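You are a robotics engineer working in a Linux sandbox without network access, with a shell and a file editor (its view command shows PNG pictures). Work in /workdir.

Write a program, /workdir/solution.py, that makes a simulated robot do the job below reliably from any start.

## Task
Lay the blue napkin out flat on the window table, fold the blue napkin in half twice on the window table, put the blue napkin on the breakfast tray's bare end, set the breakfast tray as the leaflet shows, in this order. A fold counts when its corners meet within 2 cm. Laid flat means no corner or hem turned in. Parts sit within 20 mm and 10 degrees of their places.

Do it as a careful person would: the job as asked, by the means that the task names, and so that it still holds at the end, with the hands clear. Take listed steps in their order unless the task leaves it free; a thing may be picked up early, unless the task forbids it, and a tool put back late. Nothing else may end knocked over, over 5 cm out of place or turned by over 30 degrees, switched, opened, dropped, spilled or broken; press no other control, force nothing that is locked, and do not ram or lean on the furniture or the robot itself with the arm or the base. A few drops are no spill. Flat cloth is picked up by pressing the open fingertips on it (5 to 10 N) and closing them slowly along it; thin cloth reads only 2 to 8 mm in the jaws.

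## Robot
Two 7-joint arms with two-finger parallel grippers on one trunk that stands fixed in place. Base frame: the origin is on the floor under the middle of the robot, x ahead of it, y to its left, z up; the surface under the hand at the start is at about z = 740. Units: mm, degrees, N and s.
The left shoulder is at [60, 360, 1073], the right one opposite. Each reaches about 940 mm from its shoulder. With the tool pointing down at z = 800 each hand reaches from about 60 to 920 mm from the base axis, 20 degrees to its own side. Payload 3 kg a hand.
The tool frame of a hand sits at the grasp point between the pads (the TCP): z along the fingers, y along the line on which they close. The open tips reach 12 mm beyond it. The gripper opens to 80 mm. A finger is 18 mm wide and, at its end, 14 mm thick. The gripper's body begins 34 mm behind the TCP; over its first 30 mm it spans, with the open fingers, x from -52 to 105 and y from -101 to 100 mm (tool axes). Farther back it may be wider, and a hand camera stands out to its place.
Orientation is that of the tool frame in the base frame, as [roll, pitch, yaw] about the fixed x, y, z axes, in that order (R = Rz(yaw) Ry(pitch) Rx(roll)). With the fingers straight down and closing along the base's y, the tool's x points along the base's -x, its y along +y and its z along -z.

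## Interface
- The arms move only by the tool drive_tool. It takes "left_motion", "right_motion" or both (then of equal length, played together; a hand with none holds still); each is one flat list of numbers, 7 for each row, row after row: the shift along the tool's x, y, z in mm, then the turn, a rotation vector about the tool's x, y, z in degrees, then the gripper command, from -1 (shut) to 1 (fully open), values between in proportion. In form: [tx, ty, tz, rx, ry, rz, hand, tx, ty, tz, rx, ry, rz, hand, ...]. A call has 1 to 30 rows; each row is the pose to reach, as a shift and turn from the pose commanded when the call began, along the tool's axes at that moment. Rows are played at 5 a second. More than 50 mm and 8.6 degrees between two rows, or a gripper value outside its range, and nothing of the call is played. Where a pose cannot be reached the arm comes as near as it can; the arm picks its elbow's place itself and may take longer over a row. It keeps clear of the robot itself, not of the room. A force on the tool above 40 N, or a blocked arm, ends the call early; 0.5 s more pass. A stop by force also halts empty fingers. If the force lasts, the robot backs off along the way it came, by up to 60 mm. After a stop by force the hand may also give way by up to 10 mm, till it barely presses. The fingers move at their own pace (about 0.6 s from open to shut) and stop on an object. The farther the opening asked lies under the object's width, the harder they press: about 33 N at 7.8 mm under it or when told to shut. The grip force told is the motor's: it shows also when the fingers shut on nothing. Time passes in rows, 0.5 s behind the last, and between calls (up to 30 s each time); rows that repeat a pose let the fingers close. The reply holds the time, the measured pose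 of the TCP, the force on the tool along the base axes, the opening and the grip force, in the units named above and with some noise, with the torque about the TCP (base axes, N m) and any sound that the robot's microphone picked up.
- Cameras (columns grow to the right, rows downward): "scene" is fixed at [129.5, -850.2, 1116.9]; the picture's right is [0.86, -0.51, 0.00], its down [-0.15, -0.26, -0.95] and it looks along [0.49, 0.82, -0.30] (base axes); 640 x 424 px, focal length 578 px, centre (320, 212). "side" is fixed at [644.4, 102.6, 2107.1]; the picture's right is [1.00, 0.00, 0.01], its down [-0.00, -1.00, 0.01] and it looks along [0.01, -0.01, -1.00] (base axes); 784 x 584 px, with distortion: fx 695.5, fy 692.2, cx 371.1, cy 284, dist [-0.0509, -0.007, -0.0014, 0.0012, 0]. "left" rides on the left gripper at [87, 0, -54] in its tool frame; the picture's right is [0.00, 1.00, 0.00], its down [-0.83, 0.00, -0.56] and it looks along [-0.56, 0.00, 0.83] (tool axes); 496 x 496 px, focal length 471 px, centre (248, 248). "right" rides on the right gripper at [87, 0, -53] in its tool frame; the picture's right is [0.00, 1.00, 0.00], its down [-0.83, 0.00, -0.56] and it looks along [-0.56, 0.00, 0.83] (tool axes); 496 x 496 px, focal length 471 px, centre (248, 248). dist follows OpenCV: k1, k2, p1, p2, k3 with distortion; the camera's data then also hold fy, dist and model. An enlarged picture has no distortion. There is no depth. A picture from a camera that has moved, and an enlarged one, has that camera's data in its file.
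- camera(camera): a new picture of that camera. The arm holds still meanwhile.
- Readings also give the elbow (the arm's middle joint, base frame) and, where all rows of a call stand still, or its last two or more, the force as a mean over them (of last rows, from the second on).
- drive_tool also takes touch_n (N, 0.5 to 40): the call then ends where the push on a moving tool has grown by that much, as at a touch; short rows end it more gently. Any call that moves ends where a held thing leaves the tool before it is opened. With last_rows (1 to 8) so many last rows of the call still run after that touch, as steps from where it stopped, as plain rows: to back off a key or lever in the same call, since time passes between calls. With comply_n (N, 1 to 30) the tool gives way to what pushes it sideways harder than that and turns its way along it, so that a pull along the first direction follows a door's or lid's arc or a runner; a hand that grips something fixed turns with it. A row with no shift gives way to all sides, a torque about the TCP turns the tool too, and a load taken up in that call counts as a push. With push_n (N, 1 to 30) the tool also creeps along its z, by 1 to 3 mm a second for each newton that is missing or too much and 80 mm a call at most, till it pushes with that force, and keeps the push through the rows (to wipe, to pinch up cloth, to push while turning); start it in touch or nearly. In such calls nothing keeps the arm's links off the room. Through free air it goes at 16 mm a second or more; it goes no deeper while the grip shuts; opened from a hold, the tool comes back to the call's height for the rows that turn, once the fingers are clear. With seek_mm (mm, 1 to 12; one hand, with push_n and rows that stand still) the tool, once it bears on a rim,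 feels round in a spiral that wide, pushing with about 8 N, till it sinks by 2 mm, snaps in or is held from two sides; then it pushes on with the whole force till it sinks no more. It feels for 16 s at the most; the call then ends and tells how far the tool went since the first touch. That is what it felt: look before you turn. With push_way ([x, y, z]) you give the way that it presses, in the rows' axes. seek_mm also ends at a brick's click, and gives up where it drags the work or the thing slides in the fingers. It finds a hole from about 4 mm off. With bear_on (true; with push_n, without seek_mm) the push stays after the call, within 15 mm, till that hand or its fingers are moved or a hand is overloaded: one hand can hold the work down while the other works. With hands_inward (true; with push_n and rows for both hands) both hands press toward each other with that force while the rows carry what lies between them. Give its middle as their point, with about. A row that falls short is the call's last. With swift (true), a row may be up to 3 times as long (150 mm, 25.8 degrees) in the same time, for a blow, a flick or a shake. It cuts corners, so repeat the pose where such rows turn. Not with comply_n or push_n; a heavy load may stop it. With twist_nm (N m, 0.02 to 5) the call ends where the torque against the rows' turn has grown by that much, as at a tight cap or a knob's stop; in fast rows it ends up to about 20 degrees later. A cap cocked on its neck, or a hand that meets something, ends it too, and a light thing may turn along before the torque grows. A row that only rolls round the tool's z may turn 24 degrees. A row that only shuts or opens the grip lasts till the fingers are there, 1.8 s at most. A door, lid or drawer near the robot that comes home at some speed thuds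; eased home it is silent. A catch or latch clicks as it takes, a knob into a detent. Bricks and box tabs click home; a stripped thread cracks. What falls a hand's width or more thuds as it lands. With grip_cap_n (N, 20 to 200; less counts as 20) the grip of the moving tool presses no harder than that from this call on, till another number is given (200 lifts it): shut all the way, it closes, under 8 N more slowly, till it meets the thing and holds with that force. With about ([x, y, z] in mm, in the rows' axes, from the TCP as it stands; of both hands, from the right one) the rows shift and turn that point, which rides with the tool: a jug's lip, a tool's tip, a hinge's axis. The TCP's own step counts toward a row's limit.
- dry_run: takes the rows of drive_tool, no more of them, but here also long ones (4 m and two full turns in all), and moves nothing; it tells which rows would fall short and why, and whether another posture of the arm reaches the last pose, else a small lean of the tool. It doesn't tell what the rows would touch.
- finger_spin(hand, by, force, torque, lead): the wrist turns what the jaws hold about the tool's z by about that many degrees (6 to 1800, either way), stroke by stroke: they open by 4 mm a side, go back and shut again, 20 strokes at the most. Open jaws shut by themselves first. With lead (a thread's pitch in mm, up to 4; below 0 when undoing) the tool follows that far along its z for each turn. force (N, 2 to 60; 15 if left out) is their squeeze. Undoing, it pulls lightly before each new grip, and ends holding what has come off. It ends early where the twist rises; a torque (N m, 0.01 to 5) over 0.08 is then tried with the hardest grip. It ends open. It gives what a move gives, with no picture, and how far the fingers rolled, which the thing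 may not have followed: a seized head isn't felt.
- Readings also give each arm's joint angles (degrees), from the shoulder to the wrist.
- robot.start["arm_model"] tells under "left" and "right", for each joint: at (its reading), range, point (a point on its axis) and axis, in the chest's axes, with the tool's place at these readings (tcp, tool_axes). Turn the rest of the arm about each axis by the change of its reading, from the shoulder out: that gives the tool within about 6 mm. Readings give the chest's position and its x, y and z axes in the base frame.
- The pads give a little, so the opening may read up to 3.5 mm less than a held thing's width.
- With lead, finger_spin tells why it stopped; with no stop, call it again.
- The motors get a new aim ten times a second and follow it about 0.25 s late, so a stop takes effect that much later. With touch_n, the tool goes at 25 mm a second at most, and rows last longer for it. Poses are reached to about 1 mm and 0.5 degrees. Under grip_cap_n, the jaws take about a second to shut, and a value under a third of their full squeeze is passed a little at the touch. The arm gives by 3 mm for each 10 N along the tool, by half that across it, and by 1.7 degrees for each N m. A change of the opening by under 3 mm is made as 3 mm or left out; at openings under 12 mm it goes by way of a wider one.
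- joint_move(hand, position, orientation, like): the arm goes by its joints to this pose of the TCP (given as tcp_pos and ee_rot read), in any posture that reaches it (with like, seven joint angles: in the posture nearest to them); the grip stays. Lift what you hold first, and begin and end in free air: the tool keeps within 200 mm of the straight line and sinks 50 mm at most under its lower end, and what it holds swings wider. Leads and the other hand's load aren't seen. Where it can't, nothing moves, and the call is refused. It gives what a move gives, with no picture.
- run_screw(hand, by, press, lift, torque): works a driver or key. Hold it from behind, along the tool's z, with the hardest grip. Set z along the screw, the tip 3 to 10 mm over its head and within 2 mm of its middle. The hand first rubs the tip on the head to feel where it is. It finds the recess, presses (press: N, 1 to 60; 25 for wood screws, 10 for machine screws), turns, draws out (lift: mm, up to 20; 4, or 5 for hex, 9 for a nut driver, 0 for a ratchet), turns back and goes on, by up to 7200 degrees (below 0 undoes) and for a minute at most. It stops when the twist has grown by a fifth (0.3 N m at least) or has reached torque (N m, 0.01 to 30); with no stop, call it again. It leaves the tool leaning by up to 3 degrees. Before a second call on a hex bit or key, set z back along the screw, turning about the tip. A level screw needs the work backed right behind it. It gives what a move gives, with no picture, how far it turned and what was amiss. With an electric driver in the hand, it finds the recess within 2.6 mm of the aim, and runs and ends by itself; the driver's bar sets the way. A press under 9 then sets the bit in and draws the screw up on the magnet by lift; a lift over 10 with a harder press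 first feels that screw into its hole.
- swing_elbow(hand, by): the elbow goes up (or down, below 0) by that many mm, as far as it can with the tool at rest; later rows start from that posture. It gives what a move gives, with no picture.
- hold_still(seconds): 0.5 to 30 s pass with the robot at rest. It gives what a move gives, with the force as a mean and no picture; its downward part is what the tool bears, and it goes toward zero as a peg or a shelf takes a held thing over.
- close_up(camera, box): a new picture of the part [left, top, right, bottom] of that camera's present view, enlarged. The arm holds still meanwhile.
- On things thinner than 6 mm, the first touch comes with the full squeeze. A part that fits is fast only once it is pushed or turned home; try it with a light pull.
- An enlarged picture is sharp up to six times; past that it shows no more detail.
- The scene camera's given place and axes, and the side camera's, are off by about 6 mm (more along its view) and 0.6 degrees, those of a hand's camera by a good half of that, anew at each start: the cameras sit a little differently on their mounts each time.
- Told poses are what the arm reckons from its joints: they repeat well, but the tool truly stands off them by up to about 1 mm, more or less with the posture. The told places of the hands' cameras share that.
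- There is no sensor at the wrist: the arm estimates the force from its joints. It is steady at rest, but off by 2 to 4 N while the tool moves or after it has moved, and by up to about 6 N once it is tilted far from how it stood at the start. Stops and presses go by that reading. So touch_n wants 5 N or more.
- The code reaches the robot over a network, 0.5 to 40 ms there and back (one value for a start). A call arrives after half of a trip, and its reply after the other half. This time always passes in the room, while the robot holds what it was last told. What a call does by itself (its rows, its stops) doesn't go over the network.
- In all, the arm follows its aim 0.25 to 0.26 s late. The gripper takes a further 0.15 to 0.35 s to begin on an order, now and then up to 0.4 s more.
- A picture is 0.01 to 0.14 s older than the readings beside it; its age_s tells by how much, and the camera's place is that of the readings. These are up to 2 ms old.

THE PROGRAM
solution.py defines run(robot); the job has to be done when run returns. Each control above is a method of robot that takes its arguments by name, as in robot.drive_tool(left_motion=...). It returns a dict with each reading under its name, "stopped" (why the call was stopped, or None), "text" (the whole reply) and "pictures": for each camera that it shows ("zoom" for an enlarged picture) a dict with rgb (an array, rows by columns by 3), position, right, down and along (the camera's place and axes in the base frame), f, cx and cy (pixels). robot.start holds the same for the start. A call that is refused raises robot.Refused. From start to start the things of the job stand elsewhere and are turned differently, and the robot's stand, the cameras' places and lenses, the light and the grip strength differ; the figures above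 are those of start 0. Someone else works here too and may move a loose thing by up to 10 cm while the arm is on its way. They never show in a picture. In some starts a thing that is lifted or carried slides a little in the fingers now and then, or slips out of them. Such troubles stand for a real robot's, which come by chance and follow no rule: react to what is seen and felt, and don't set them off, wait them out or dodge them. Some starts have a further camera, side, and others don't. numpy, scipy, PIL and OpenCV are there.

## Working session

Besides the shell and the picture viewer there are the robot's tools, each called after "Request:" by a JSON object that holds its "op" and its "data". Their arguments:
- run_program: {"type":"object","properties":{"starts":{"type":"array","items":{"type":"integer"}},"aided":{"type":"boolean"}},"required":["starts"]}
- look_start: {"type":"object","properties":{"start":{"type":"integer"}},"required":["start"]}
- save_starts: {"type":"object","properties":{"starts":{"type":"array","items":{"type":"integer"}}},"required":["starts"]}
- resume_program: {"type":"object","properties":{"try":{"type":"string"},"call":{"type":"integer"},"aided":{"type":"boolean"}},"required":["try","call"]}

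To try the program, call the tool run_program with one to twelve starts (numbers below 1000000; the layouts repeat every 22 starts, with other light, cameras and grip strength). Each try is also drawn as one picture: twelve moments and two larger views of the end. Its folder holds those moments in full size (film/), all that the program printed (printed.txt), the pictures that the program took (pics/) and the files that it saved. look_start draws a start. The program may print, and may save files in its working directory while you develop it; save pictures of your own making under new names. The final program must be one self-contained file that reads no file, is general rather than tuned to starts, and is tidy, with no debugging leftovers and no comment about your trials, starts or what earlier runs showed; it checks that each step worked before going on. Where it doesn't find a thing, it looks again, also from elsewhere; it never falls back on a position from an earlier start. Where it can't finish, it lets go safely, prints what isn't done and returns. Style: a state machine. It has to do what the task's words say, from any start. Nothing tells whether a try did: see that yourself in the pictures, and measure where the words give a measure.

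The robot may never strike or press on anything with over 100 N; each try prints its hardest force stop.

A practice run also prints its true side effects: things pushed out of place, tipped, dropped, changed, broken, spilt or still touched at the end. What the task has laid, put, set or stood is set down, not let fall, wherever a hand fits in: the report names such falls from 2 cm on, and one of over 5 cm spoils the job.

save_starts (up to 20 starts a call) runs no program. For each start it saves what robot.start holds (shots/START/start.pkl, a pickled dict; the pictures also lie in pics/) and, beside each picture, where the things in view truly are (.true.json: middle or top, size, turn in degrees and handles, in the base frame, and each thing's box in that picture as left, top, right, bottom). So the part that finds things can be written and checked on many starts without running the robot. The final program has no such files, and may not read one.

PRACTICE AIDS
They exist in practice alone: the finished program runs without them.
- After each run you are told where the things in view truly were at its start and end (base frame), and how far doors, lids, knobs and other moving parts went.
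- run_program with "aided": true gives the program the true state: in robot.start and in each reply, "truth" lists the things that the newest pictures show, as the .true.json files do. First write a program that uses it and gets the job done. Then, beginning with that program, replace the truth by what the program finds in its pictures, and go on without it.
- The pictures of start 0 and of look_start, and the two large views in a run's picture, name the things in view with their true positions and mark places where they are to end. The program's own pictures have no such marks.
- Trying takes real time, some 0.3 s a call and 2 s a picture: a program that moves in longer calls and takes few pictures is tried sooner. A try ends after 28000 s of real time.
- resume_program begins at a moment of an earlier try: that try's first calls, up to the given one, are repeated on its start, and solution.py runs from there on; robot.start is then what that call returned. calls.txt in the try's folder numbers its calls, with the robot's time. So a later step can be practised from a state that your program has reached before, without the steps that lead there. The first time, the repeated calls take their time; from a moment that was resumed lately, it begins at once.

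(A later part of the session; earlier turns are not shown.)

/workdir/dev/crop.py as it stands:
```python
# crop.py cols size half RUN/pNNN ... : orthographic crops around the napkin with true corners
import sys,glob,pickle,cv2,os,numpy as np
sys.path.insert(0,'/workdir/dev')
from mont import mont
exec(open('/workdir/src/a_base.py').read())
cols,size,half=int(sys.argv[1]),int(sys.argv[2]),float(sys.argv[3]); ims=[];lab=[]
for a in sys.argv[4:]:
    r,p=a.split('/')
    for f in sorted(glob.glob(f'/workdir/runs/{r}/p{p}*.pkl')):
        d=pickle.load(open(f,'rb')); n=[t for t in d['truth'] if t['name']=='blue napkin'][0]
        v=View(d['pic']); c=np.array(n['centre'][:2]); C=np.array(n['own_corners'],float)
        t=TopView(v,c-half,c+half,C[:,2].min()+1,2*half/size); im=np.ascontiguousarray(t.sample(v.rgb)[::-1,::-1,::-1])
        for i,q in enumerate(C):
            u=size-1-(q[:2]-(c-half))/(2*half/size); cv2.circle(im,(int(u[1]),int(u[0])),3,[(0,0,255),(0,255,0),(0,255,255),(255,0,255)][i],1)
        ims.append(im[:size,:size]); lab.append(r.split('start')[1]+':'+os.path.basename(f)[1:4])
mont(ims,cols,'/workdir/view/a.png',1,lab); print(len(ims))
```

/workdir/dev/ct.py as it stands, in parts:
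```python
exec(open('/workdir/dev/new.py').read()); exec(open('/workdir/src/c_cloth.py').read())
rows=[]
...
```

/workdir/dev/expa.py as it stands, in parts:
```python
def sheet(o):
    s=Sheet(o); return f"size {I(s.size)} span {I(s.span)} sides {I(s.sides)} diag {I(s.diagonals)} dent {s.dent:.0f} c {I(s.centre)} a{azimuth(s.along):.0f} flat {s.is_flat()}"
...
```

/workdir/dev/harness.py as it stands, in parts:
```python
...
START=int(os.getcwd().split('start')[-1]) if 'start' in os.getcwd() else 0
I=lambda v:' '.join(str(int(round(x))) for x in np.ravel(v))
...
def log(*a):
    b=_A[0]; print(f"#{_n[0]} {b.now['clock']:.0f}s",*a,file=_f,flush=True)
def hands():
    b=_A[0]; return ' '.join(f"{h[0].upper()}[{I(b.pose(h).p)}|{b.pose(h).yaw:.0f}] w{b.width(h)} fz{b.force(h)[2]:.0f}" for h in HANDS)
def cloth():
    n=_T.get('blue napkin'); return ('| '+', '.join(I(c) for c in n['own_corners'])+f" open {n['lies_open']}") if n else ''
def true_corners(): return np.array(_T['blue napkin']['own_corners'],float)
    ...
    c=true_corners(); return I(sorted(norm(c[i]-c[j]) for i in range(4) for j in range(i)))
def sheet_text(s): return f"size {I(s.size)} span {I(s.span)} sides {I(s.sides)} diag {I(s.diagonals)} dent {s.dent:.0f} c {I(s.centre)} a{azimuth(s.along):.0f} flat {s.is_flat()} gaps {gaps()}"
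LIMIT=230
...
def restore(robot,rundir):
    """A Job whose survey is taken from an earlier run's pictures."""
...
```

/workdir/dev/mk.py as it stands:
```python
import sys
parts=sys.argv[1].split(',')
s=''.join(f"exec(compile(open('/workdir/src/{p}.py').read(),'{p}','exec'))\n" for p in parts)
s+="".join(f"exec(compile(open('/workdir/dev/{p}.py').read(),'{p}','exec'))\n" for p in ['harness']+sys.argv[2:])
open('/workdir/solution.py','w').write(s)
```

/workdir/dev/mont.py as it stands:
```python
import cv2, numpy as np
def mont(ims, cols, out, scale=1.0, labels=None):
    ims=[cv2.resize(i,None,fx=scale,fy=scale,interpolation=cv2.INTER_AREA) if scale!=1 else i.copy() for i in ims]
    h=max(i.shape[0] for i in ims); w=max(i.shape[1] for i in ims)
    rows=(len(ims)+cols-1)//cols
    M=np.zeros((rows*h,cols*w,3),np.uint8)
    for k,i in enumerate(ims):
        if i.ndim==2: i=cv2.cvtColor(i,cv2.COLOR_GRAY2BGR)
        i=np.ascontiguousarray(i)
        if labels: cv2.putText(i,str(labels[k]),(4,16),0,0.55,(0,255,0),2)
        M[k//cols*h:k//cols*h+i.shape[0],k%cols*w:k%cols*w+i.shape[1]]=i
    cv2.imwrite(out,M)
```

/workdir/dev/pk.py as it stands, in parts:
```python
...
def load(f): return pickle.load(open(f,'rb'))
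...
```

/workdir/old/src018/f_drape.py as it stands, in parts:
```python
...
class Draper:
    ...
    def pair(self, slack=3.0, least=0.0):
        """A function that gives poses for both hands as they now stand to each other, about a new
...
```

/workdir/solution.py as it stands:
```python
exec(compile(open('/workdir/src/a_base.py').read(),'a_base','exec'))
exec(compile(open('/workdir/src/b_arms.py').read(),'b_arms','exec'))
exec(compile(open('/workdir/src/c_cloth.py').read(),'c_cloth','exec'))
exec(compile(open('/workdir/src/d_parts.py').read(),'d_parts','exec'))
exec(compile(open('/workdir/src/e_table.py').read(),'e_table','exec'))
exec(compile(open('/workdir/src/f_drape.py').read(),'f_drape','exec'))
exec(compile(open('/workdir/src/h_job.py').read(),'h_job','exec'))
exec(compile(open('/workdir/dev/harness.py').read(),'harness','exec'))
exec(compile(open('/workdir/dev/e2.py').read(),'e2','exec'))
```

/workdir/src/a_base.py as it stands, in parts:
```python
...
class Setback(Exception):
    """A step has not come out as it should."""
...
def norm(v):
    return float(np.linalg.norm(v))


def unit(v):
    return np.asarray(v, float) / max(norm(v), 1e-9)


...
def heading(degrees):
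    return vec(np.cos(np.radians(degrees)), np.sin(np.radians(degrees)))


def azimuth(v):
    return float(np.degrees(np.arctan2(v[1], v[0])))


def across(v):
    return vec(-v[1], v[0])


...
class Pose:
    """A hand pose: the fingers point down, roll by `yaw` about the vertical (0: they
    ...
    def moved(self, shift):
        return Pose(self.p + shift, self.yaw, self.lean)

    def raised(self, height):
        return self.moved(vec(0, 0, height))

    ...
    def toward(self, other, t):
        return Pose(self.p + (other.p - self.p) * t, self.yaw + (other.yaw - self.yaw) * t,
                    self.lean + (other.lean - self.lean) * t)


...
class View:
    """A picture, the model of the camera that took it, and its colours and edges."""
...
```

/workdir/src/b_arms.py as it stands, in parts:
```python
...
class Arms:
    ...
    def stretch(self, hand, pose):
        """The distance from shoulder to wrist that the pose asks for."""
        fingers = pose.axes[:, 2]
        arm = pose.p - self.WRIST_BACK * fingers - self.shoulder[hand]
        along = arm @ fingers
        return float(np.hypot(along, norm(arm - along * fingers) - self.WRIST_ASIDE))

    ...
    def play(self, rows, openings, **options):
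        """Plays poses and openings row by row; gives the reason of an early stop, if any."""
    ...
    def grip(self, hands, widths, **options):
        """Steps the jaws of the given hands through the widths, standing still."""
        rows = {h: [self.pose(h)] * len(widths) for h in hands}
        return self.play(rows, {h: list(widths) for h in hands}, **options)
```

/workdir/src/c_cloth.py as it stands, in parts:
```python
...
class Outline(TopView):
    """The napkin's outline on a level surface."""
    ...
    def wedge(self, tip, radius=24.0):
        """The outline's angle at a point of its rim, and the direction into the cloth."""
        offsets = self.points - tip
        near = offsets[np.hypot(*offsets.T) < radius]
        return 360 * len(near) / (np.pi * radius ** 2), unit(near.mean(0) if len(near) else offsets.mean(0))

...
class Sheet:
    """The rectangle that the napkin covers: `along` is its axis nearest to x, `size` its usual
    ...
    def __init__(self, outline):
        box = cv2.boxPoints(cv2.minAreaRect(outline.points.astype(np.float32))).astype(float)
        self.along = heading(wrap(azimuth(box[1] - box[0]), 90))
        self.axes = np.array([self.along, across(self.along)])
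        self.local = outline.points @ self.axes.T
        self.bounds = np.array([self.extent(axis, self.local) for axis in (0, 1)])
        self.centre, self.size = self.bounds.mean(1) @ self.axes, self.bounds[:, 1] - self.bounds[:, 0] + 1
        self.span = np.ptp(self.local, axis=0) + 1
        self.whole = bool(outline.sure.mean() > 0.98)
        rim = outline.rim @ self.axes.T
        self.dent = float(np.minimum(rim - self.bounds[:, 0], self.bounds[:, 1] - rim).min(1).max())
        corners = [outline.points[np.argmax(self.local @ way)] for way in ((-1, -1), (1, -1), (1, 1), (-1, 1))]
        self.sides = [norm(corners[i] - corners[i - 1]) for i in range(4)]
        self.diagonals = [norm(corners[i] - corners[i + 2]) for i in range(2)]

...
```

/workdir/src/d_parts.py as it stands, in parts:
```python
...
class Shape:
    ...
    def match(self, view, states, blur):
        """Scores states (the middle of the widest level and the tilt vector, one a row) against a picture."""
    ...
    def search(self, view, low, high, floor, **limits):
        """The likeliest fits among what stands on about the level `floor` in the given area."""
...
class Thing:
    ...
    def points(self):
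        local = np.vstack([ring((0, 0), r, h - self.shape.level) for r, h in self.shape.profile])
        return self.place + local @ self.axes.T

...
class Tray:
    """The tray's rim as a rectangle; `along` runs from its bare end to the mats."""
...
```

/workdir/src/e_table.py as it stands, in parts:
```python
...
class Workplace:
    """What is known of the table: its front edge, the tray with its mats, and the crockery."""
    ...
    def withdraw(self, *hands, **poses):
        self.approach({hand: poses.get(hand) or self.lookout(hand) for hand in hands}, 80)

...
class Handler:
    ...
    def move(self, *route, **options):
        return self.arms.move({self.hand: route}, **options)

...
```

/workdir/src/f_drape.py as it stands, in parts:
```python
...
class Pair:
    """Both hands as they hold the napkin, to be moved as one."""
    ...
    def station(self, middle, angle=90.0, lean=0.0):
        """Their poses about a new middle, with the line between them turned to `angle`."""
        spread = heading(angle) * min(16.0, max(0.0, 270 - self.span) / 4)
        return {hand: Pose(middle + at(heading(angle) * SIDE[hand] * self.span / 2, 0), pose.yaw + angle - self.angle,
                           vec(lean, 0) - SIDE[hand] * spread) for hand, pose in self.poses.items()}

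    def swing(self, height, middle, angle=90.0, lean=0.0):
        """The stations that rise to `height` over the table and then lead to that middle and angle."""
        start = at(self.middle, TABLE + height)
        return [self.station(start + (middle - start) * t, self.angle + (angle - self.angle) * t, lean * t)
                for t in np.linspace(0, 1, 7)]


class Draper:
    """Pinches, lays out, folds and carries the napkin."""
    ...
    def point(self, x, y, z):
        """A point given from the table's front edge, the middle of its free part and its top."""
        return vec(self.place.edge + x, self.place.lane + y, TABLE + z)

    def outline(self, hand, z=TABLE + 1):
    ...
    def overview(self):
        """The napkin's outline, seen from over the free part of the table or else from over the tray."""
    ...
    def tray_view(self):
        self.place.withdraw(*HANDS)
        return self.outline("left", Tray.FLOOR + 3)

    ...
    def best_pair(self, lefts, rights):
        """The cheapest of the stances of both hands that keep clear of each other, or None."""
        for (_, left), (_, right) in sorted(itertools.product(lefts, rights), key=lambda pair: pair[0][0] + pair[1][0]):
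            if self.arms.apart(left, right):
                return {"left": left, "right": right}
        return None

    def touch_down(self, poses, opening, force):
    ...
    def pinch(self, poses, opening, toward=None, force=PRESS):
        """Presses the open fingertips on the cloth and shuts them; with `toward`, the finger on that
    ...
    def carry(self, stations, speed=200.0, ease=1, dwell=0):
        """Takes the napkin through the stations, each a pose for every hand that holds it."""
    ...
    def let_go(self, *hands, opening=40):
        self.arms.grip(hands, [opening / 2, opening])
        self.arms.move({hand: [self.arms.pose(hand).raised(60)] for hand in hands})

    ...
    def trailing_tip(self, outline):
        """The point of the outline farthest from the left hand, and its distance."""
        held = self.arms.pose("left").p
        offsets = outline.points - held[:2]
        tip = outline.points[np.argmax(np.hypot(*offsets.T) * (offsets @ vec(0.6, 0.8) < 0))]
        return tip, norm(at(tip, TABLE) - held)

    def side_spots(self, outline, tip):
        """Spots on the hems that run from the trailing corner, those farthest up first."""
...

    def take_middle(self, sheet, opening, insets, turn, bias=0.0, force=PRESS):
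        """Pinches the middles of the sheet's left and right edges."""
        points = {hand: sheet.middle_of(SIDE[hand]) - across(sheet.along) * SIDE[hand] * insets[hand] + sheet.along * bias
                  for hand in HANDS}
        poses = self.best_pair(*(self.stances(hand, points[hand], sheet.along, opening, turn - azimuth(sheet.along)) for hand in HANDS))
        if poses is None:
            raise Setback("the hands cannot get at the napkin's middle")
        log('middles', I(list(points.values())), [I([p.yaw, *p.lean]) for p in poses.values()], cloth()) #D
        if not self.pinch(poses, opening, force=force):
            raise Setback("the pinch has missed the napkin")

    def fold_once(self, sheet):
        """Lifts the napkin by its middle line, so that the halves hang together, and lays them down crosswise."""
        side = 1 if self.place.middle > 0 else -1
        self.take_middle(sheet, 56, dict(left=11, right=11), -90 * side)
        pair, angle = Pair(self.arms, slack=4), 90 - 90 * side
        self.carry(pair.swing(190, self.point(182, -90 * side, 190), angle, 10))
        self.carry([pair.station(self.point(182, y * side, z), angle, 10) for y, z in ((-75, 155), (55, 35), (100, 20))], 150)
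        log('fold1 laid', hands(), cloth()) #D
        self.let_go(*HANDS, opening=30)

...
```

View /workdir/view/a.png

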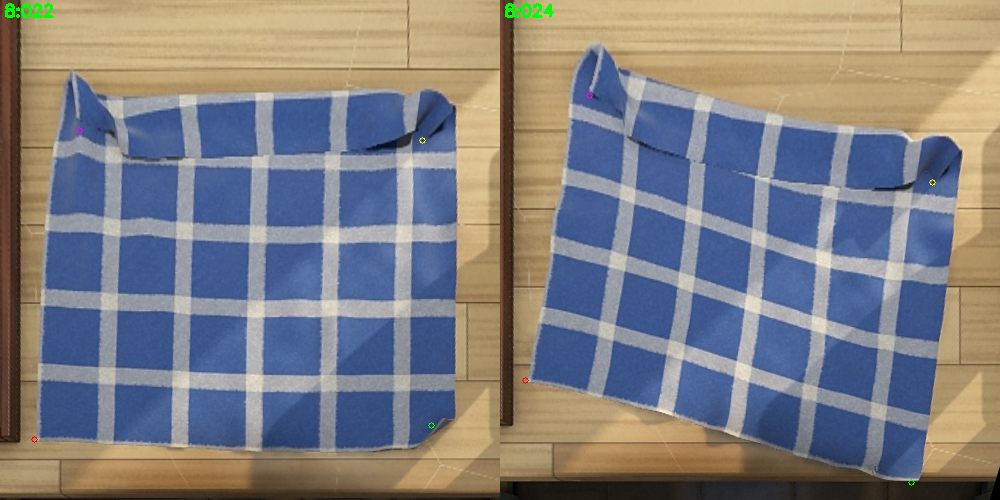

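```bash
cd /workdir && cp -r src old/src019 && python - <<'E'
s=open('src/f_drape.py').read()
i=s.index('    def fold_once(self, sheet):')
s=s[:i]+'''    def comb(self, pair, end):
        """Draws the hanging halves over the table's edge, which keeps their corners from turning under."""
        self.carry(pair.swing(190, self.point(-45, 0, 190)), 150)
        self.carry([pair.station(self.point(x, 0, z)) for x, z in ((-45, 70), (60, 50), (end, 24))], 130)
        log('combed', hands(), cloth()) #D

    def fold_once(self, sheet):
        """Lifts the napkin by its middle line, so that the halves hang together, and lays them down."""
        self.take_middle(sheet, 56, dict(left=11, right=11))
        self.comb(Pair(self.arms, slack=4), 245)
        self.let_go(*HANDS, opening=30)

    def turn(self, sheet, angle):
        """Presses the open fingertips on the middle of the napkin and turns it on the table."""
        arms = self.arms
        choices = [(cost + arms.stretch(hand, pose) / 100, hand, pose) for hand in HANDS for way in (sheet.along, across(sheet.along))
                   for cost, pose in self.stances(hand, sheet.centre, way, 80, angle) if norm(pose.lean) == 0]
        if not choices:
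            raise Setback("the hands cannot get at the napkin's middle")
        _, hand, pose = min(choices, key=lambda choice: choice[0])
        self.place.withdraw(OTHER[hand])
        self.touch_down({hand: pose}, 80, 8)
        here = arms.pose(hand)
        end = Pose(at(self.point(180, 0, 0), here.p[2]), here.yaw + angle, here.lean)
        arms.play({hand: [here.toward(end, t) for t in np.linspace(0, 1, 16)[1:]]}, {hand: [80] * 15}, push_n=8)
        log('turned', hands(), cloth()) #D
        arms.move({hand: [arms.pose(hand).raised(50)]})

    def fold_again(self, sheet):
        """Lifts the strip by its middle line and lays it down away from the robot."""
        self.take_middle(sheet, 79, dict(left=13, right=15), force=9)
        self.comb(Pair(self.arms, slack=2), 200)
        self.let_go(*HANDS)

    def shift(self, sheet, goal):
        """Carries the folded napkin by its far edge and draws it over the tray's rim till its middle is at `goal`."""
        along = self.place.tray.along
        stances = self.stances("left", sheet.centre + sheet.along * (sheet.size[0] / 2 - 24), sheet.along, 64)
        if not stances or not self.pinch({"left": stances[0][1]}, 64, force=9):
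            raise Setback("the pinch has missed the napkin")
        here = self.arms.pose("left")
        yaw = here.yaw + azimuth(along) - azimuth(sheet.along)
        self.carry([{"left": here.raised(150)}], 120)
        self.carry([{"left": Pose(at(goal + along * x, Tray.FLOOR + z), yaw)}
                    for x, z in ((-190, 180), (-190, 80), (-80, 58), (40, 27))], 130)
        log('shift laid', hands(), cloth()) #D
        self.let_go("left", opening=50)
'''
s=s.replace("def take_middle(self, sheet, opening, insets, turn, bias=0.0, force=PRESS):","def take_middle(self, sheet, opening, insets, bias=0.0, force=PRESS):").replace("opening, turn - azimuth(sheet.along))","opening, -azimuth(sheet.along))")
open('src/f_drape.py','w').write(s)
E
cat >> dev/harness.py <<'E'
def rel():
    c=true_corners(); return ' '.join('(%d %d %d)'%tuple(q-at(c.mean(0),741)) for q in c)
E
cat > dev/e3.py <<'E'
def look(d,tag,tray=False):
    o=d.tray_view() if tray else d.overview(); s=Sheet(o); log(tag,sheet_text(s),cloth()); return s
def run(robot):
    j=restore(robot,f'019_start{START}'); d=j.draper; a=j.arms
    d.fold_once(look(d,'LOOK 0'))
    s=look(d,'LOOK 1'); d.turn(s,90-azimuth(s.along))
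    d.fold_again(look(d,'LOOK 1'))
    d.shift(look(d,'LOOK 2'),j.place.tray.point((-72,0))); look(d,'TRAY',True)
E
python dev/mk.py a_base,b_arms,c_cloth,d_parts,e_table,f_drape,h_job e3
cat > dev/fs.py <<'E'
import sys,glob,re
for r in sys.argv[1:]:
  for d in sorted(glob.glob(f'/workdir/runs/{r}_start*')):
    print('==',d.split('/')[-1])
    for l in open(d+'/log.txt'):
        l=l.strip()
        if re.search('LOOK|TRAY',l):
            m=re.search(r'(LOOK \d|TRAY).*size (\d+ \d+) span (\d+ \d+).* dent (\d+) c (\S+ \S+) (a\S+).*gaps ([\d ]+)\| (.*) open (.*)',l); g=m.groups()
            gp=g[6].split(); gp={'LOOK 0':[], 'LOOK 1':gp[:2]}.get(g[0],gp[-1:])
            print(l.split()[0],g[0],'size',g[1],'span',g[2],'d',g[3],'c',g[4],g[5],'GAP',*gp,'|',g[7],g[8])
        elif re.search('SETBACK|STOP|NOTE',l): print(l[:200])
        elif 'pinched' in l: print('   ',*re.findall(r'w[\d.]+',l))
E
```

```text
(no output)
```

Request:
{"op": "resume_program", "data": {"try": "019_start5", "call": 72, "aided": true}}

```text
start 5: the program ran to its end; ended at 240 s after 43 calls; force stops 0; side effects: none; picture: runs/022_start5/film.png
truly, at the start (base frame, mm): blue napkin middle [730.0, 114.0, 760.0], its own corners [[746.0, 153.0, 741.0], [786.0, 193.0, 747.0], [680.0, 57.0, 741.0], [630.0, 59.0, 747.0]], 20% lying open; window table top [925.0, 100.0, 740.0], turned -90.0 degrees; breakfast tray's bare end top [673.0, 425.0, 747.0], turned -90.0 degrees; coffee bowl middle [765.0, -175.0, 782.0], turned -90.0 degrees; egg cup middle [559.0, -136.0, 761.0], turned 29.0 degrees; butter pot middle [707.0, -360.0, 760.0], turned 13.0 degrees; boiled egg middle [715.0, -270.0, 780.0], turned -90.0 degrees; butter pot lid middle [656.0, -180.0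, 767.0], turned 155.0 degrees; breakfast tray middle [745.0, 425.0, 750.0], turned -90.0 degrees; crockery board middle [710.0, -210.0, 751.0], turned -90.0 degrees
truly, at the end (base frame, mm): blue napkin middle [681.0, 422.0, 755.0], its own corners [[614.0, 347.0, 748.0], [603.0, 342.0, 749.0], [602.0, 343.0, 748.0], [602.0, 352.0, 748.0]], 23% lying open; window table top [925.0, 100.0, 740.0], turned -90.0 degrees; breakfast tray's bare end top [673.0, 425.0, 747.0], turned -90.0 degrees; coffee bowl middle [765.0, -175.0, 782.0], turned -90.0 degrees; egg cup middle [559.0, -136.0, 761.0], turned 29.0 degrees; butter pot middle [707.0, -360.0, 760.0], turned 13.0 degrees; boiled egg middle [715.0, -270.0, 780.0], turned -90.0 degrees; butter pot lid middle [656.0, -180.0, 767.0], turned 155.0 degrees; breakfast tray middle [745.0, 425.0, 750.0], turned -90.0 degrees; crockery board middle [710.0, -210.0, 751.0], turned -90.0 degrees
```

```bash
cd /workdir; python dev/fs.py 022; cat runs/022_start5/printed.txt; python dev/crop.py 5 300 190 '022_start5/0*left'
```

```text
== 022_start5
#2 LOOK 0 size 330 328 span 337 333 d 8 c 700 113 a0 GAP | 538 -49 756, 533 276 741, 867 273 741, 864 -54 744 0.99
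    w2.0 w2.0
#13 LOOK 1 size 166 329 span 174 335 d 8 c 707 113 a2 GAP 12 18 | 633 -56 755, 619 273 741, 631 276 742, 643 -62 741 0.5
#21 LOOK 1 size 329 161 span 336 168 d 5 c 707 109 a-2 GAP 12 18 | 863 24 755, 539 34 741, 537 46 742, 870 33 741 0.49
    w2.6 w3.3
#32 LOOK 2 size 161 164 span 164 166 d 6 c 665 119 a0 GAP 20 | 600 35 741, 584 34 741, 583 37 741, 587 50 741 0.25
    w3.6 w79.9
#43 TRAY size 170 164 span 177 168 d 9 c 685 428 a1 GAP 13 | 614 347 748, 603 342 749, 602 343 748, 602 352 748 0.23
5
```

View /workdir/view/a.png

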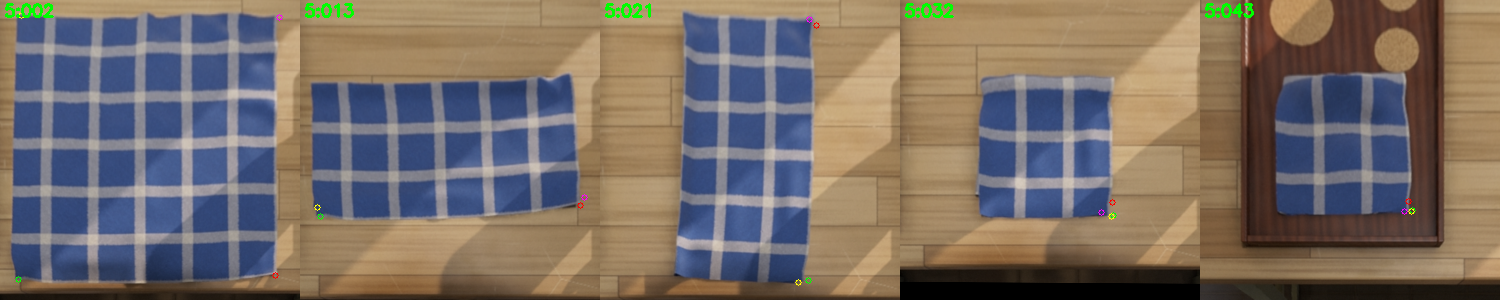

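```bash
cd /workdir && python dev/crop.py 4 370 210 019_start3/033 019_start7/094 019_start8/049 019_start10/065 019_start2/049 019_start4/049 019_start5/049 019_start6/049 019_start9/049 019_start11/093; grep -h "neighbours" runs/019_start{3,7,8,10,2,4,5,6,9,11}/log.txt | cut -c1-100
```

```text
10
#33 58s neighbours [('576 71', 305)]
#124 238s neighbours []
#33 55s neighbours []
#94 180s neighbours [('581 111', 289)]
#101 193s neighbours [('599 111', 274)]
#49 82s neighbours [('585 122', 282)]
#56 94s neighbours [('605 120', 267)]
#65 114s neighbours [('596 160', 277)]
#72 127s neighbours [('614 158', 264)]
#134 243s neighbours [('634 151', 264)]
#49 87s neighbours [('592 0', 288)]
#56 99s neighbours [('616 -2', 269)]
#49 85s neighbours [('610 203', 279)]
#49 86s neighbours [('597 169', 276)]
#49 86s neighbours [('607 117', 268)]
#49 86s neighbours [('598 200', 284)]
#49 89s neighbours []
#93 176s neighbours [('594 164', 278)]
```

View /workdir/view/a.png

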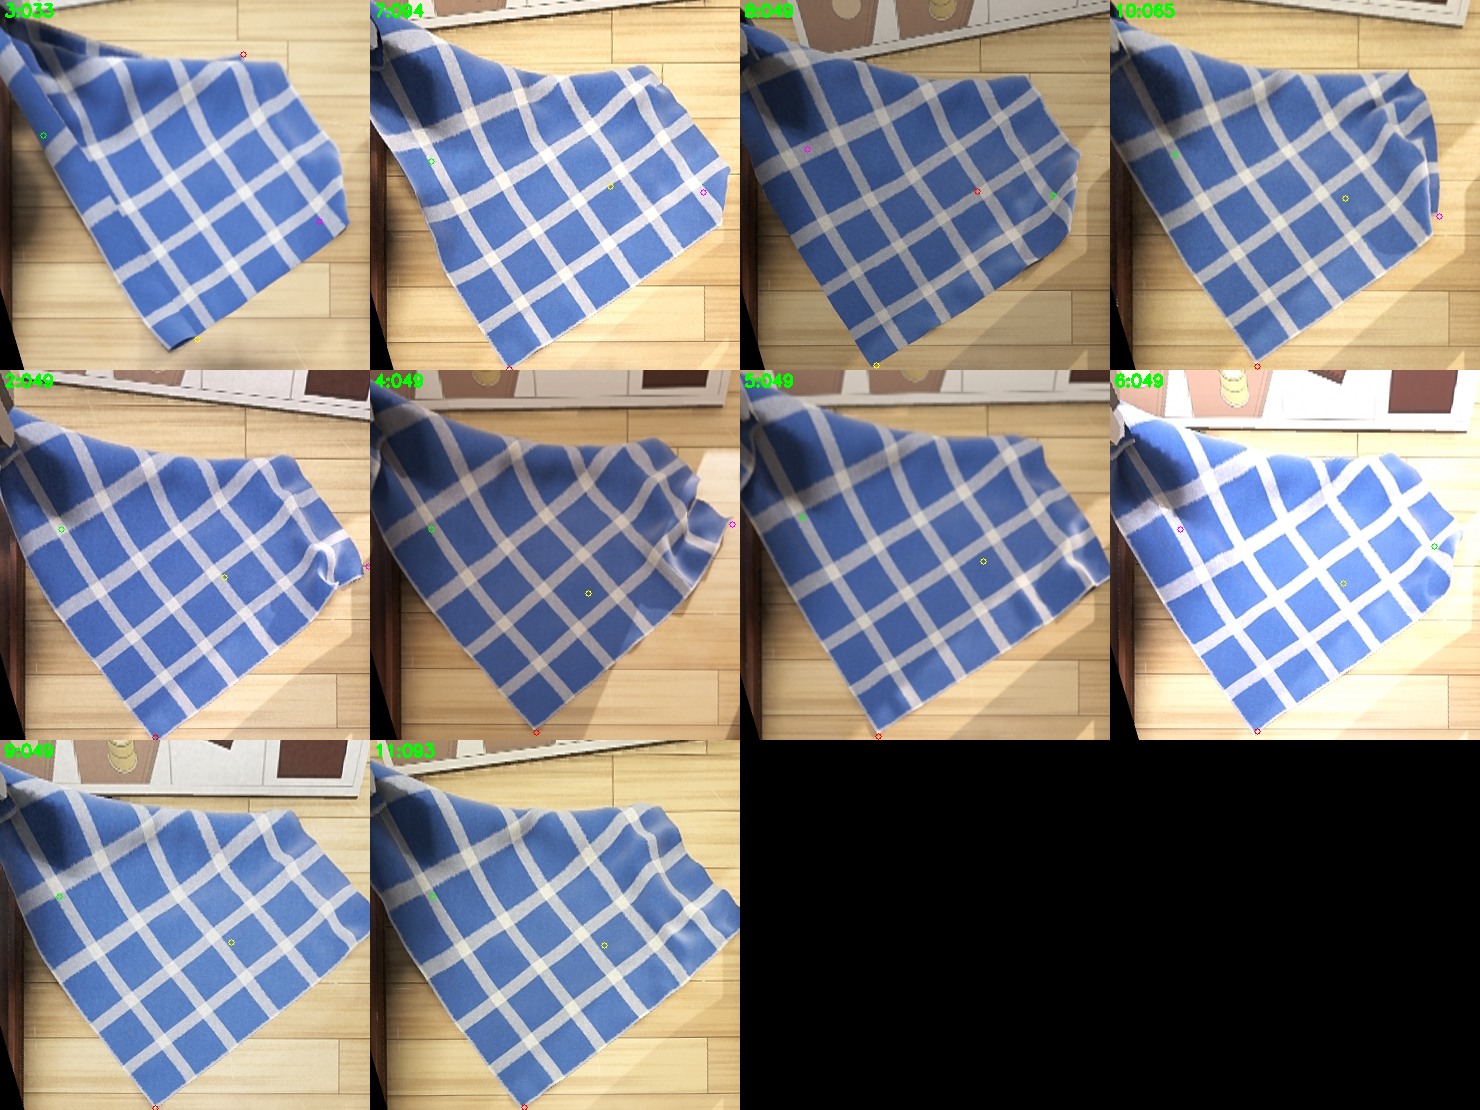

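```bash
cd /workdir && python dev/crop.py 6 250 220 019_start0/012 019_start0/021 019_start0/028 019_start0/037 019_start0/044 019_start0/053 019_start0/066 019_start0/075 019_start0/082 019_start0/091 019_start0/098 019_start0/107 019_start0/114 019_start0/123 019_start1/012 019_start1/021 019_start1/028 019_start1/037 019_start1/044 019_start1/053 019_start7/040 019_start7/050 019_start7/057 019_start7/066;  grep -h "pinched\|drawn" runs/019_start0/log.txt | sed -E 's/fz-?[0-9]+//g; s/R\[[^]]*\] w[0-9.]+//' | cut -c1-150
```

```text
24
#17 20s pinched 48.0 L[738 66 776|-46] w3.2    | 753 147 741, 813 217 747, 737 72 755, 723 55 753 open 0.17
#21 30s drawn span 278 wedge 99 tip 752 112 L[850 334 876|-40] w3.2    | 659 234 741, 751 107 741, 856 330 852, 841 313 858 open 0.29
#33 48s pinched 48.0 L[755 165 776|-9] w2.5    | 666 251 741, 757 152 747, 844 179 752, 817 129 741 open 0.24
#37 59s drawn span 329 wedge 94 tip 628 132 L[851 334 874|-40] w2.9    | 747 257 743, 843 311 863, 710 152 741, 620 131 745 open 0.31
#49 79s pinched 48.0 L[687 149 776|-70] w2.2    | 743 255 741, 850 153 741, 710 152 741, 673 148 748 open 0.26
#53 90s drawn span 353 wedge 56 tip 659 69 L[854 331 875|-40] w2.2    | 656 248 741, 653 63 759, 731 117 746, 848 312 850 open 0.38
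#57 96s drawn span 428 wedge 162 tip 742 111 L[670 167 1158|-40] w2.2    | 594 199 876, 694 159 743, 764 143 882, 666 153 1130 open 0.14
#71 120s pinched 48.0 L[758 133 774|10] w2.2    | 614 161 760, 572 89 741, 712 116 741, 841 156 767 open 0.41
#75 132s drawn span 244 wedge 102 tip 696 203 L[851 334 875|-40] w2.2    | 769 193 741, 701 220 763, 776 228 746, 912 319 784 open 0.2
#87 150s pinched 48.0 L[730 238 775|-45] w2.5    | 765 200 741, 713 244 741, 784 235 741, 902 167 741 open 0.21
#91 161s drawn span 349 wedge 80 tip 589 147 L[851 334 875|-40] w2.5    | 620 263 741, 827 322 835, 754 216 762, 583 145 741 open 0.36
#103 179s pinched 48.0 L[637 185 774|-51] w3.6    | 620 264 741, 829 209 767, 751 214 758, 629 184 752 open 0.3
#107 190s drawn span 325 wedge 72 tip 584 207 L[852 334 874|-40] w3.6    | 727 215 744, 580 194 775, 849 101 741, 848 323 855 open 0.37
#119 209s pinched 48.0 L[644 201 777|-96] w2.9    | 724 210 743, 630 189 756, 846 94 741, 813 147 741 open 0.31
#123 220s drawn span 329 wedge 85 tip 579 207 L[852 334 874|-40] w2.9    | 856 123 741, 857 308 863, 884 139 749, 576 203 741 open 0.39
```

View /workdir/view/a.png

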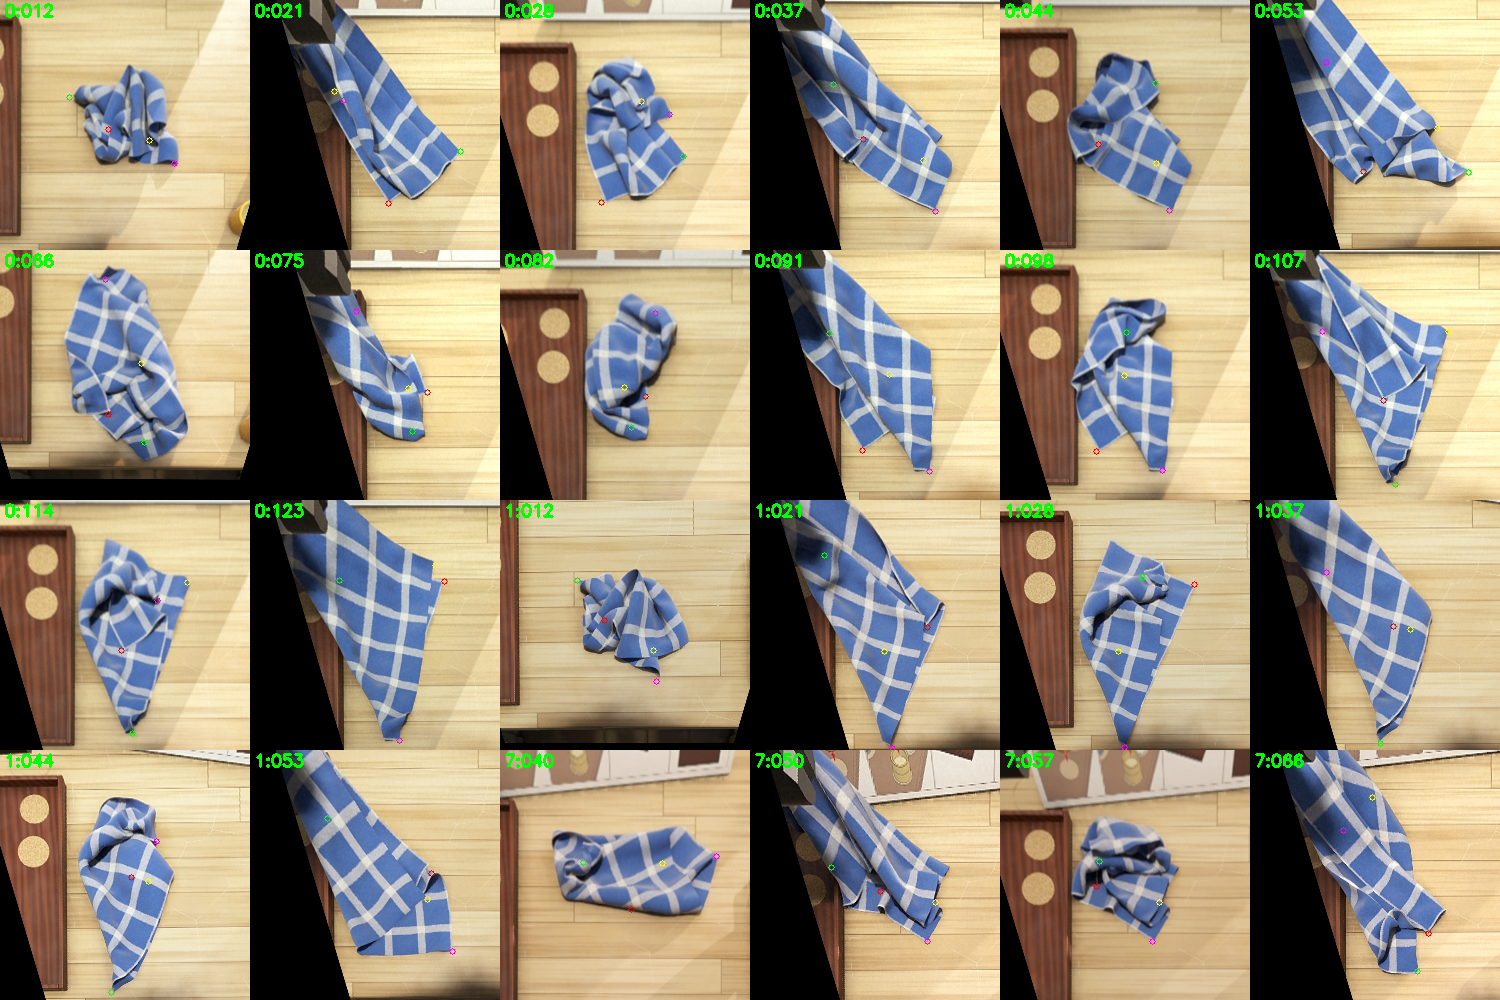

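```bash
cd /workdir && cat > dev/dr.py <<'E'
import sys,glob,re,pickle,os
for p in 'a_base,b_arms,c_cloth,d_parts,e_table,f_drape,h_job'.split(','): exec(open(f'/workdir/src/{p}.py').read())
class A:
    def pose(s,h): return s.P
for run in sys.argv[1:]:
  for d in sorted(glob.glob(f'/workdir/runs/{run}_start*'),key=lambda d:int(d.split('start')[1])):
    L=open(d+'/log.txt').read().split('\n'); out=[]
    for i,l in enumerate(L):
        m=re.match(r'#(\d+) \d+s drawn',l)
        if not m: continue
        f=glob.glob(d+f'/p{int(m.group(1)):03d}_right.pkl')
        if not f: continue
        k=pickle.load(open(f[0],'rb')); n=[t for t in k['truth'] if t['name']=='blue napkin'][0]; C=np.array(n['own_corners'])
        held=np.array(k['now']['left_tcp_pos']); o=Outline(View(k['pic']),(513,held[1]-500),(1000,held[1]+250),741)
        w=Workplace(A()); w.edge=525; w.arms.P=Pose(held); D=Draper(w); tip,span=D.trailing_tip(o)
        sp=D.side_spots(o,tip); hc=np.argmin(np.linalg.norm(C-held,axis=1))
        nxt=' '.join(L[i+1:i+9]); nxt=nxt.split('LOOK')[0].split('drawn')[0]
        res='OK' if 'taut' in nxt or re.search(r'neighbours \[\(',nxt) else 'bad' if 'opened' in nxt else ''
        out.append(f"{span:.0f}/{o.wedge(tip,100)[0]:.0f}/{norm(sp[0].point-tip) if sp else 0:.0f}/c{norm(C[hc]-held):.0f}{res}")
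    print(d.split('/')[-1][4:],*out)
E
python dev/dr.py 018 019
```

```text
start0 313/85/149/c104 335/58/108/c73 420/69/147/c35OK
start1 357/50/257/c24OK
start2 335/60/96/c44 345/91/148/c32 344/86/134/c30 201/59/103/c126
start3 368/91/122/c25OK 304/74/110/c23 316/81/103/c75
start4 282/111/129/c148 387/95/203/c31OK
start5 180/120/110/c22 201/93/109/c12 230/78/109/c62
start6 315/71/193/c62 274/77/127/c65 187/42/108/c13 277/45/108/c18
start7 393/102/310/c27
start8 381/67/277/c42 374/50/107/c27bad 328/69/110/c42
start9 305/89/100/c71 302/70/88/c87 397/88/98/c22OK 326/68/107/c55
start10 325/84/109/c34 392/90/103/c24OK
start11 377/78/226/c37OK
start0 278/96/181/c25 329/88/155/c26 353/53/103/c32 428/115/91/c31 244/86/110/c110 348/56/210/c48 325/59/108/c22 329/65/280/c29
start1 363/48/108/c25 341/53/242/c24 356/94/159/c23OK 332/89/112/c37 360/61/108/c32OK
start2 317/93/164/c23 391/92/163/c26OK 260/85/147/c40 308/113/109/c39
start3 389/93/264/c30OK 256/94/179/c91 252/104/194/c123 379/74/109/c28bad
start4 292/94/118/c36 383/94/194/c29OK
start5 301/93/216/c38 391/90/194/c31OK
start6 375/73/105/c31 377/93/162/c27OK 350/74/109/c34 338/81/109/c27
start7 395/98/107/c24bad 250/78/107/c81 320/83/107/c31 388/98/195/c28OK
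start8 358/84/98/c33 375/92/180/c30OK
start9 304/94/203/c27 383/94/187/c29OK
start10 321/80/95/c33 334/89/108/c22 385/94/183/c27OK 390/71/106/c40OK
start11 380/65/286/c35 382/90/136/c24bad 332/91/109/c64 387/96/206/c29OK
```

```bash
cd /workdir && python - <<'E'
s=open('src/f_drape.py').read()
i=s.index('    def take_middle(self')
s=s[:i]+'''    def smooth(self, sheet, corner, depth):
        """One hand holds the napkin down while the other strokes outward over a corner that is turned over."""
        arms, place, outward = self.arms, self.place, unit(corner - sheet.centre)
        hand = "left" if corner[1] > sheet.centre[1] else "right"
        way, anchor = at(outward * (2 * depth + 40), 0), OTHER[hand]
        stances = {hand: [(cost, pose.moved(-way)) for angle in (90, 60, 120, 30, 150)
                          for cost, pose in self.stances(hand, corner - outward * 6, heading(azimuth(outward) + angle), 0)[:3]],
                   anchor: [choice for back in (330, 370) for angle in (90, 60, 120)
                            for choice in self.stances(anchor, corner - outward * back, heading(azimuth(outward) + angle), 0)[:3]]}
        poses = self.best_pair(stances["left"], stances["right"])
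        if poses is None:
            raise Setback("the hands cannot get at the napkin's corner")
        self.touch_down(poses, 0, 4)
        arms.grip([anchor], [0] * 5, push_n=16, bear_on=True)
        here = arms.pose(hand)
        arms.play({hand: [here.moved(way * t) for t in np.linspace(0, 1, 13)[1:]]}, {hand: [0] * 12}, push_n=4)
        log('stroked', hands(), cloth()) #D
        for lifted in (hand, anchor):
            arms.move({lifted: [arms.pose(lifted).raised(50)]})

'''+s[i:]
open('src/f_drape.py','w').write(s)
s=open('src/c_cloth.py').read()
s=s.replace('''        corners = [outline.points[np.argmax(self.local @ way)] for way in ((-1, -1), (1, -1), (1, 1), (-1, 1))]
''','''        ways = np.array([(-1, -1), (1, -1), (1, 1), (-1, 1)])
        corners = [outline.points[np.argmax(self.local @ way)] for way in ways]
        self.corners = self.centre + (ways * self.size / 2) @ self.axes
        self.cuts = vec(*((self.corners[i] - corners[i]) @ unit(ways[i] @ self.axes) for i in range(4)))
''')
open('src/c_cloth.py','w').write(s)
s=open('dev/harness.py').read()
s=s.replace("dent {s.dent:.0f} c","cuts {I(s.cuts)} dent {s.dent:.0f} c")
open('dev/harness.py','w').write(s)
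E
cat > dev/e4.py <<'E'
def look(d,tag,tray=False):
    o=d.tray_view() if tray else d.overview(); s=Sheet(o); log(tag,sheet_text(s),cloth()); return s
def run(robot):
    j=restore(robot,f'019_start{START}'); d=j.draper; a=j.arms
    s=look(d,'LOOK 0')
    for k in range(2):
        i=np.argmax(s.cuts)
        if s.cuts[i]>8: d.smooth(s,s.corners[i],s.cuts[i]); s=look(d,'LOOK 0')
    d.fold_once(s)
    s=look(d,'LOOK 1'); d.turn(s,90-azimuth(s.along))
    d.fold_again(look(d,'LOOK 1'))
    d.shift(look(d,'LOOK 2'),j.place.tray.point((-72,0))); look(d,'TRAY',True)
E
sed -i 's/self.take_middle(sheet, 56, dict(left=11, right=11))/self.take_middle(sheet, 56, dict(left=11, right=11), bias=-5)/; s/dict(left=13, right=15), force=9)/dict(left=13, right=15), bias=-5, force=9)/; s/(-80, 58), (40, 27)/(-80, 58), (33, 27)/' src/f_drape.py
sed -i "s/self.carry(pair.swing(190, self.point(-45, 0, 190)), 150)/&\n        log('hangs', cloth()) #D/" src/f_drape.py
python dev/mk.py a_base,b_arms,c_cloth,d_parts,e_table,f_drape,h_job e4
```

```text
(no output)
```

Request:
{"op": "resume_program", "data": {"try": "019_start6", "call": 73, "aided": true}}

```text
start 6: the program ran to its end; ended at 276 s after 61 calls; force stops 0; side effects: none; picture: runs/023_start6/film.png
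truly, at the start (base frame, mm): blue napkin middle [672.0, 42.0, 758.0], its own corners [[674.0, 65.0, 741.0], [730.0, 140.0, 745.0], [646.0, 11.0, 753.0], [594.0, -47.0, 749.0]], 20% lying open; window table top [925.0, 50.0, 740.0], turned -90.0 degrees; breakfast tray's bare end top [673.0, 375.0, 747.0], turned -90.0 degrees; coffee bowl middle [774.0, -235.0, 782.0], turned -92.0 degrees; egg cup middle [710.0, -396.0, 761.0], turned -57.0 degrees; butter pot middle [799.0, -405.0, 760.0], turned -72.0 degrees; boiled egg middle [721.0, -328.0, 780.0], turned -92.0 degrees; butter pot lid middle [650.0, -239.0, 767.0], turned 141.0 degrees; crockery board middle [718.0, -268.0, 751.0], turned -92.0 degrees; breakfast tray middle [745.0, 375.0, 750.0], turned -90.0 degrees
truly, at the end (base frame, mm): blue napkin middle [663.0, 375.0, 751.0], its own corners [[575.0, 300.0, 748.0], [581.0, 299.0, 748.0], [578.0, 303.0, 749.0], [595.0, 292.0, 749.0]], 25% lying open; window table top [925.0, 50.0, 740.0], turned -90.0 degrees; breakfast tray's bare end top [673.0, 375.0, 747.0], turned -90.0 degrees; coffee bowl middle [774.0, -235.0, 782.0], turned -92.0 degrees; egg cup middle [710.0, -396.0, 761.0], turned -57.0 degrees; butter pot middle [799.0, -405.0, 760.0], turned -72.0 degrees; boiled egg middle [721.0, -328.0, 780.0], turned -92.0 degrees; butter pot lid middle [650.0, -239.0, 767.0], turned 141.0 degrees; breakfast tray middle [745.0, 375.0, 750.0], turned -90.0 degrees; crockery board middle [718.0, -268.0, 751.0], turned -92.0 degrees
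```

```bash
cd /workdir; python dev/fs.py 023; grep -h "stroked\|hangs\|cuts" runs/023_start6/log.txt | sed -E 's/size.*(cuts[^d]*).*/\1/' | cut -c1-200; cat runs/023_start6/printed.txt; python dev/crop.py 5 300 190 '023_start6/0*left'
```

```text
== 023_start6
#2 LOOK 0 size 332 326 span 339 334 d 25 c 704 56 a1 GAP | 536 -110 742, 868 -105 741, 866 222 741, 581 165 745 0.97
#3 142s   NOTE ['left hand out of reach, approached as far as the arm can: row 13 (row 13: the arm would meet the other arm; short by 25.0 mm and 1.0 degrees)']
#11 LOOK 0 size 312 313 span 335 331 d 17 c 702 63 a2 GAP | 536 -79 742, 867 -97 741, 834 231 742, 525 223 741 0.89
#20 LOOK 0 size 319 319 span 337 332 d 14 c 714 85 a0 GAP | 544 -82 742, 873 -63 741, 872 249 742, 544 242 741 0.93
    w2.1 w2.3
#31 LOOK 1 size 165 332 span 169 345 d 7 c 709 60 a2 GAP 14 25 | 631 -114 741, 627 -101 741, 637 234 741, 616 221 741 0.5
#39 LOOK 1 size 331 161 span 345 168 d 6 c 706 52 a-4 GAP 12 25 | 865 -40 741, 853 -42 741, 526 -1 741, 537 -23 741 0.5
    w3.7 w3.2
#50 LOOK 2 size 164 162 span 173 168 d 6 c 671 49 a6 GAP 20 | 606 -36 741, 606 -35 741, 592 -33 741, 608 -45 741 0.26
    w6.9 w80.0
#61 TRAY size 166 165 span 177 169 d 7 c 666 376 a-1 GAP 22 | 575 300 748, 581 299 748, 578 303 749, 595 292 749 0.25
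#2 135s LOOK 0 cuts 3 5 2 36 
#7 149s stroked L[541 213 754|-74] w0.0 fz6 R[776 -10 754|-14] w0.0 fz16 | 539 -78 742, 863 -91 741, 835 227 742, 515 233 767 open 0.89
#11 156s LOOK 0 cuts 10 -4 11 -13 
#16 166s stroked L[850 220 754|17] w0.0 fz4 R[630 -16 753|76] w0.0 fz16 | 545 -82 741, 872 -62 741, 874 249 743, 545 242 741 open 0.93
#20 172s LOOK 0 cuts -6 12 -7 0 
#26 188s hangs | 480 -114 781, 493 -97 786, 478 228 780, 459 216 765 open 0.1
#31 198s LOOK 1 cuts 4 12 7 2 
#39 212s LOOK 1 cuts 3 6 5 3 
#45 236s hangs | 492 -16 781, 491 -16 782, 479 -22 778, 475 -41 799 open 0.06
#50 246s LOOK 2 cuts 6 4 2 5 
#61 276s TRAY cuts 4 4 6 7 
7
```

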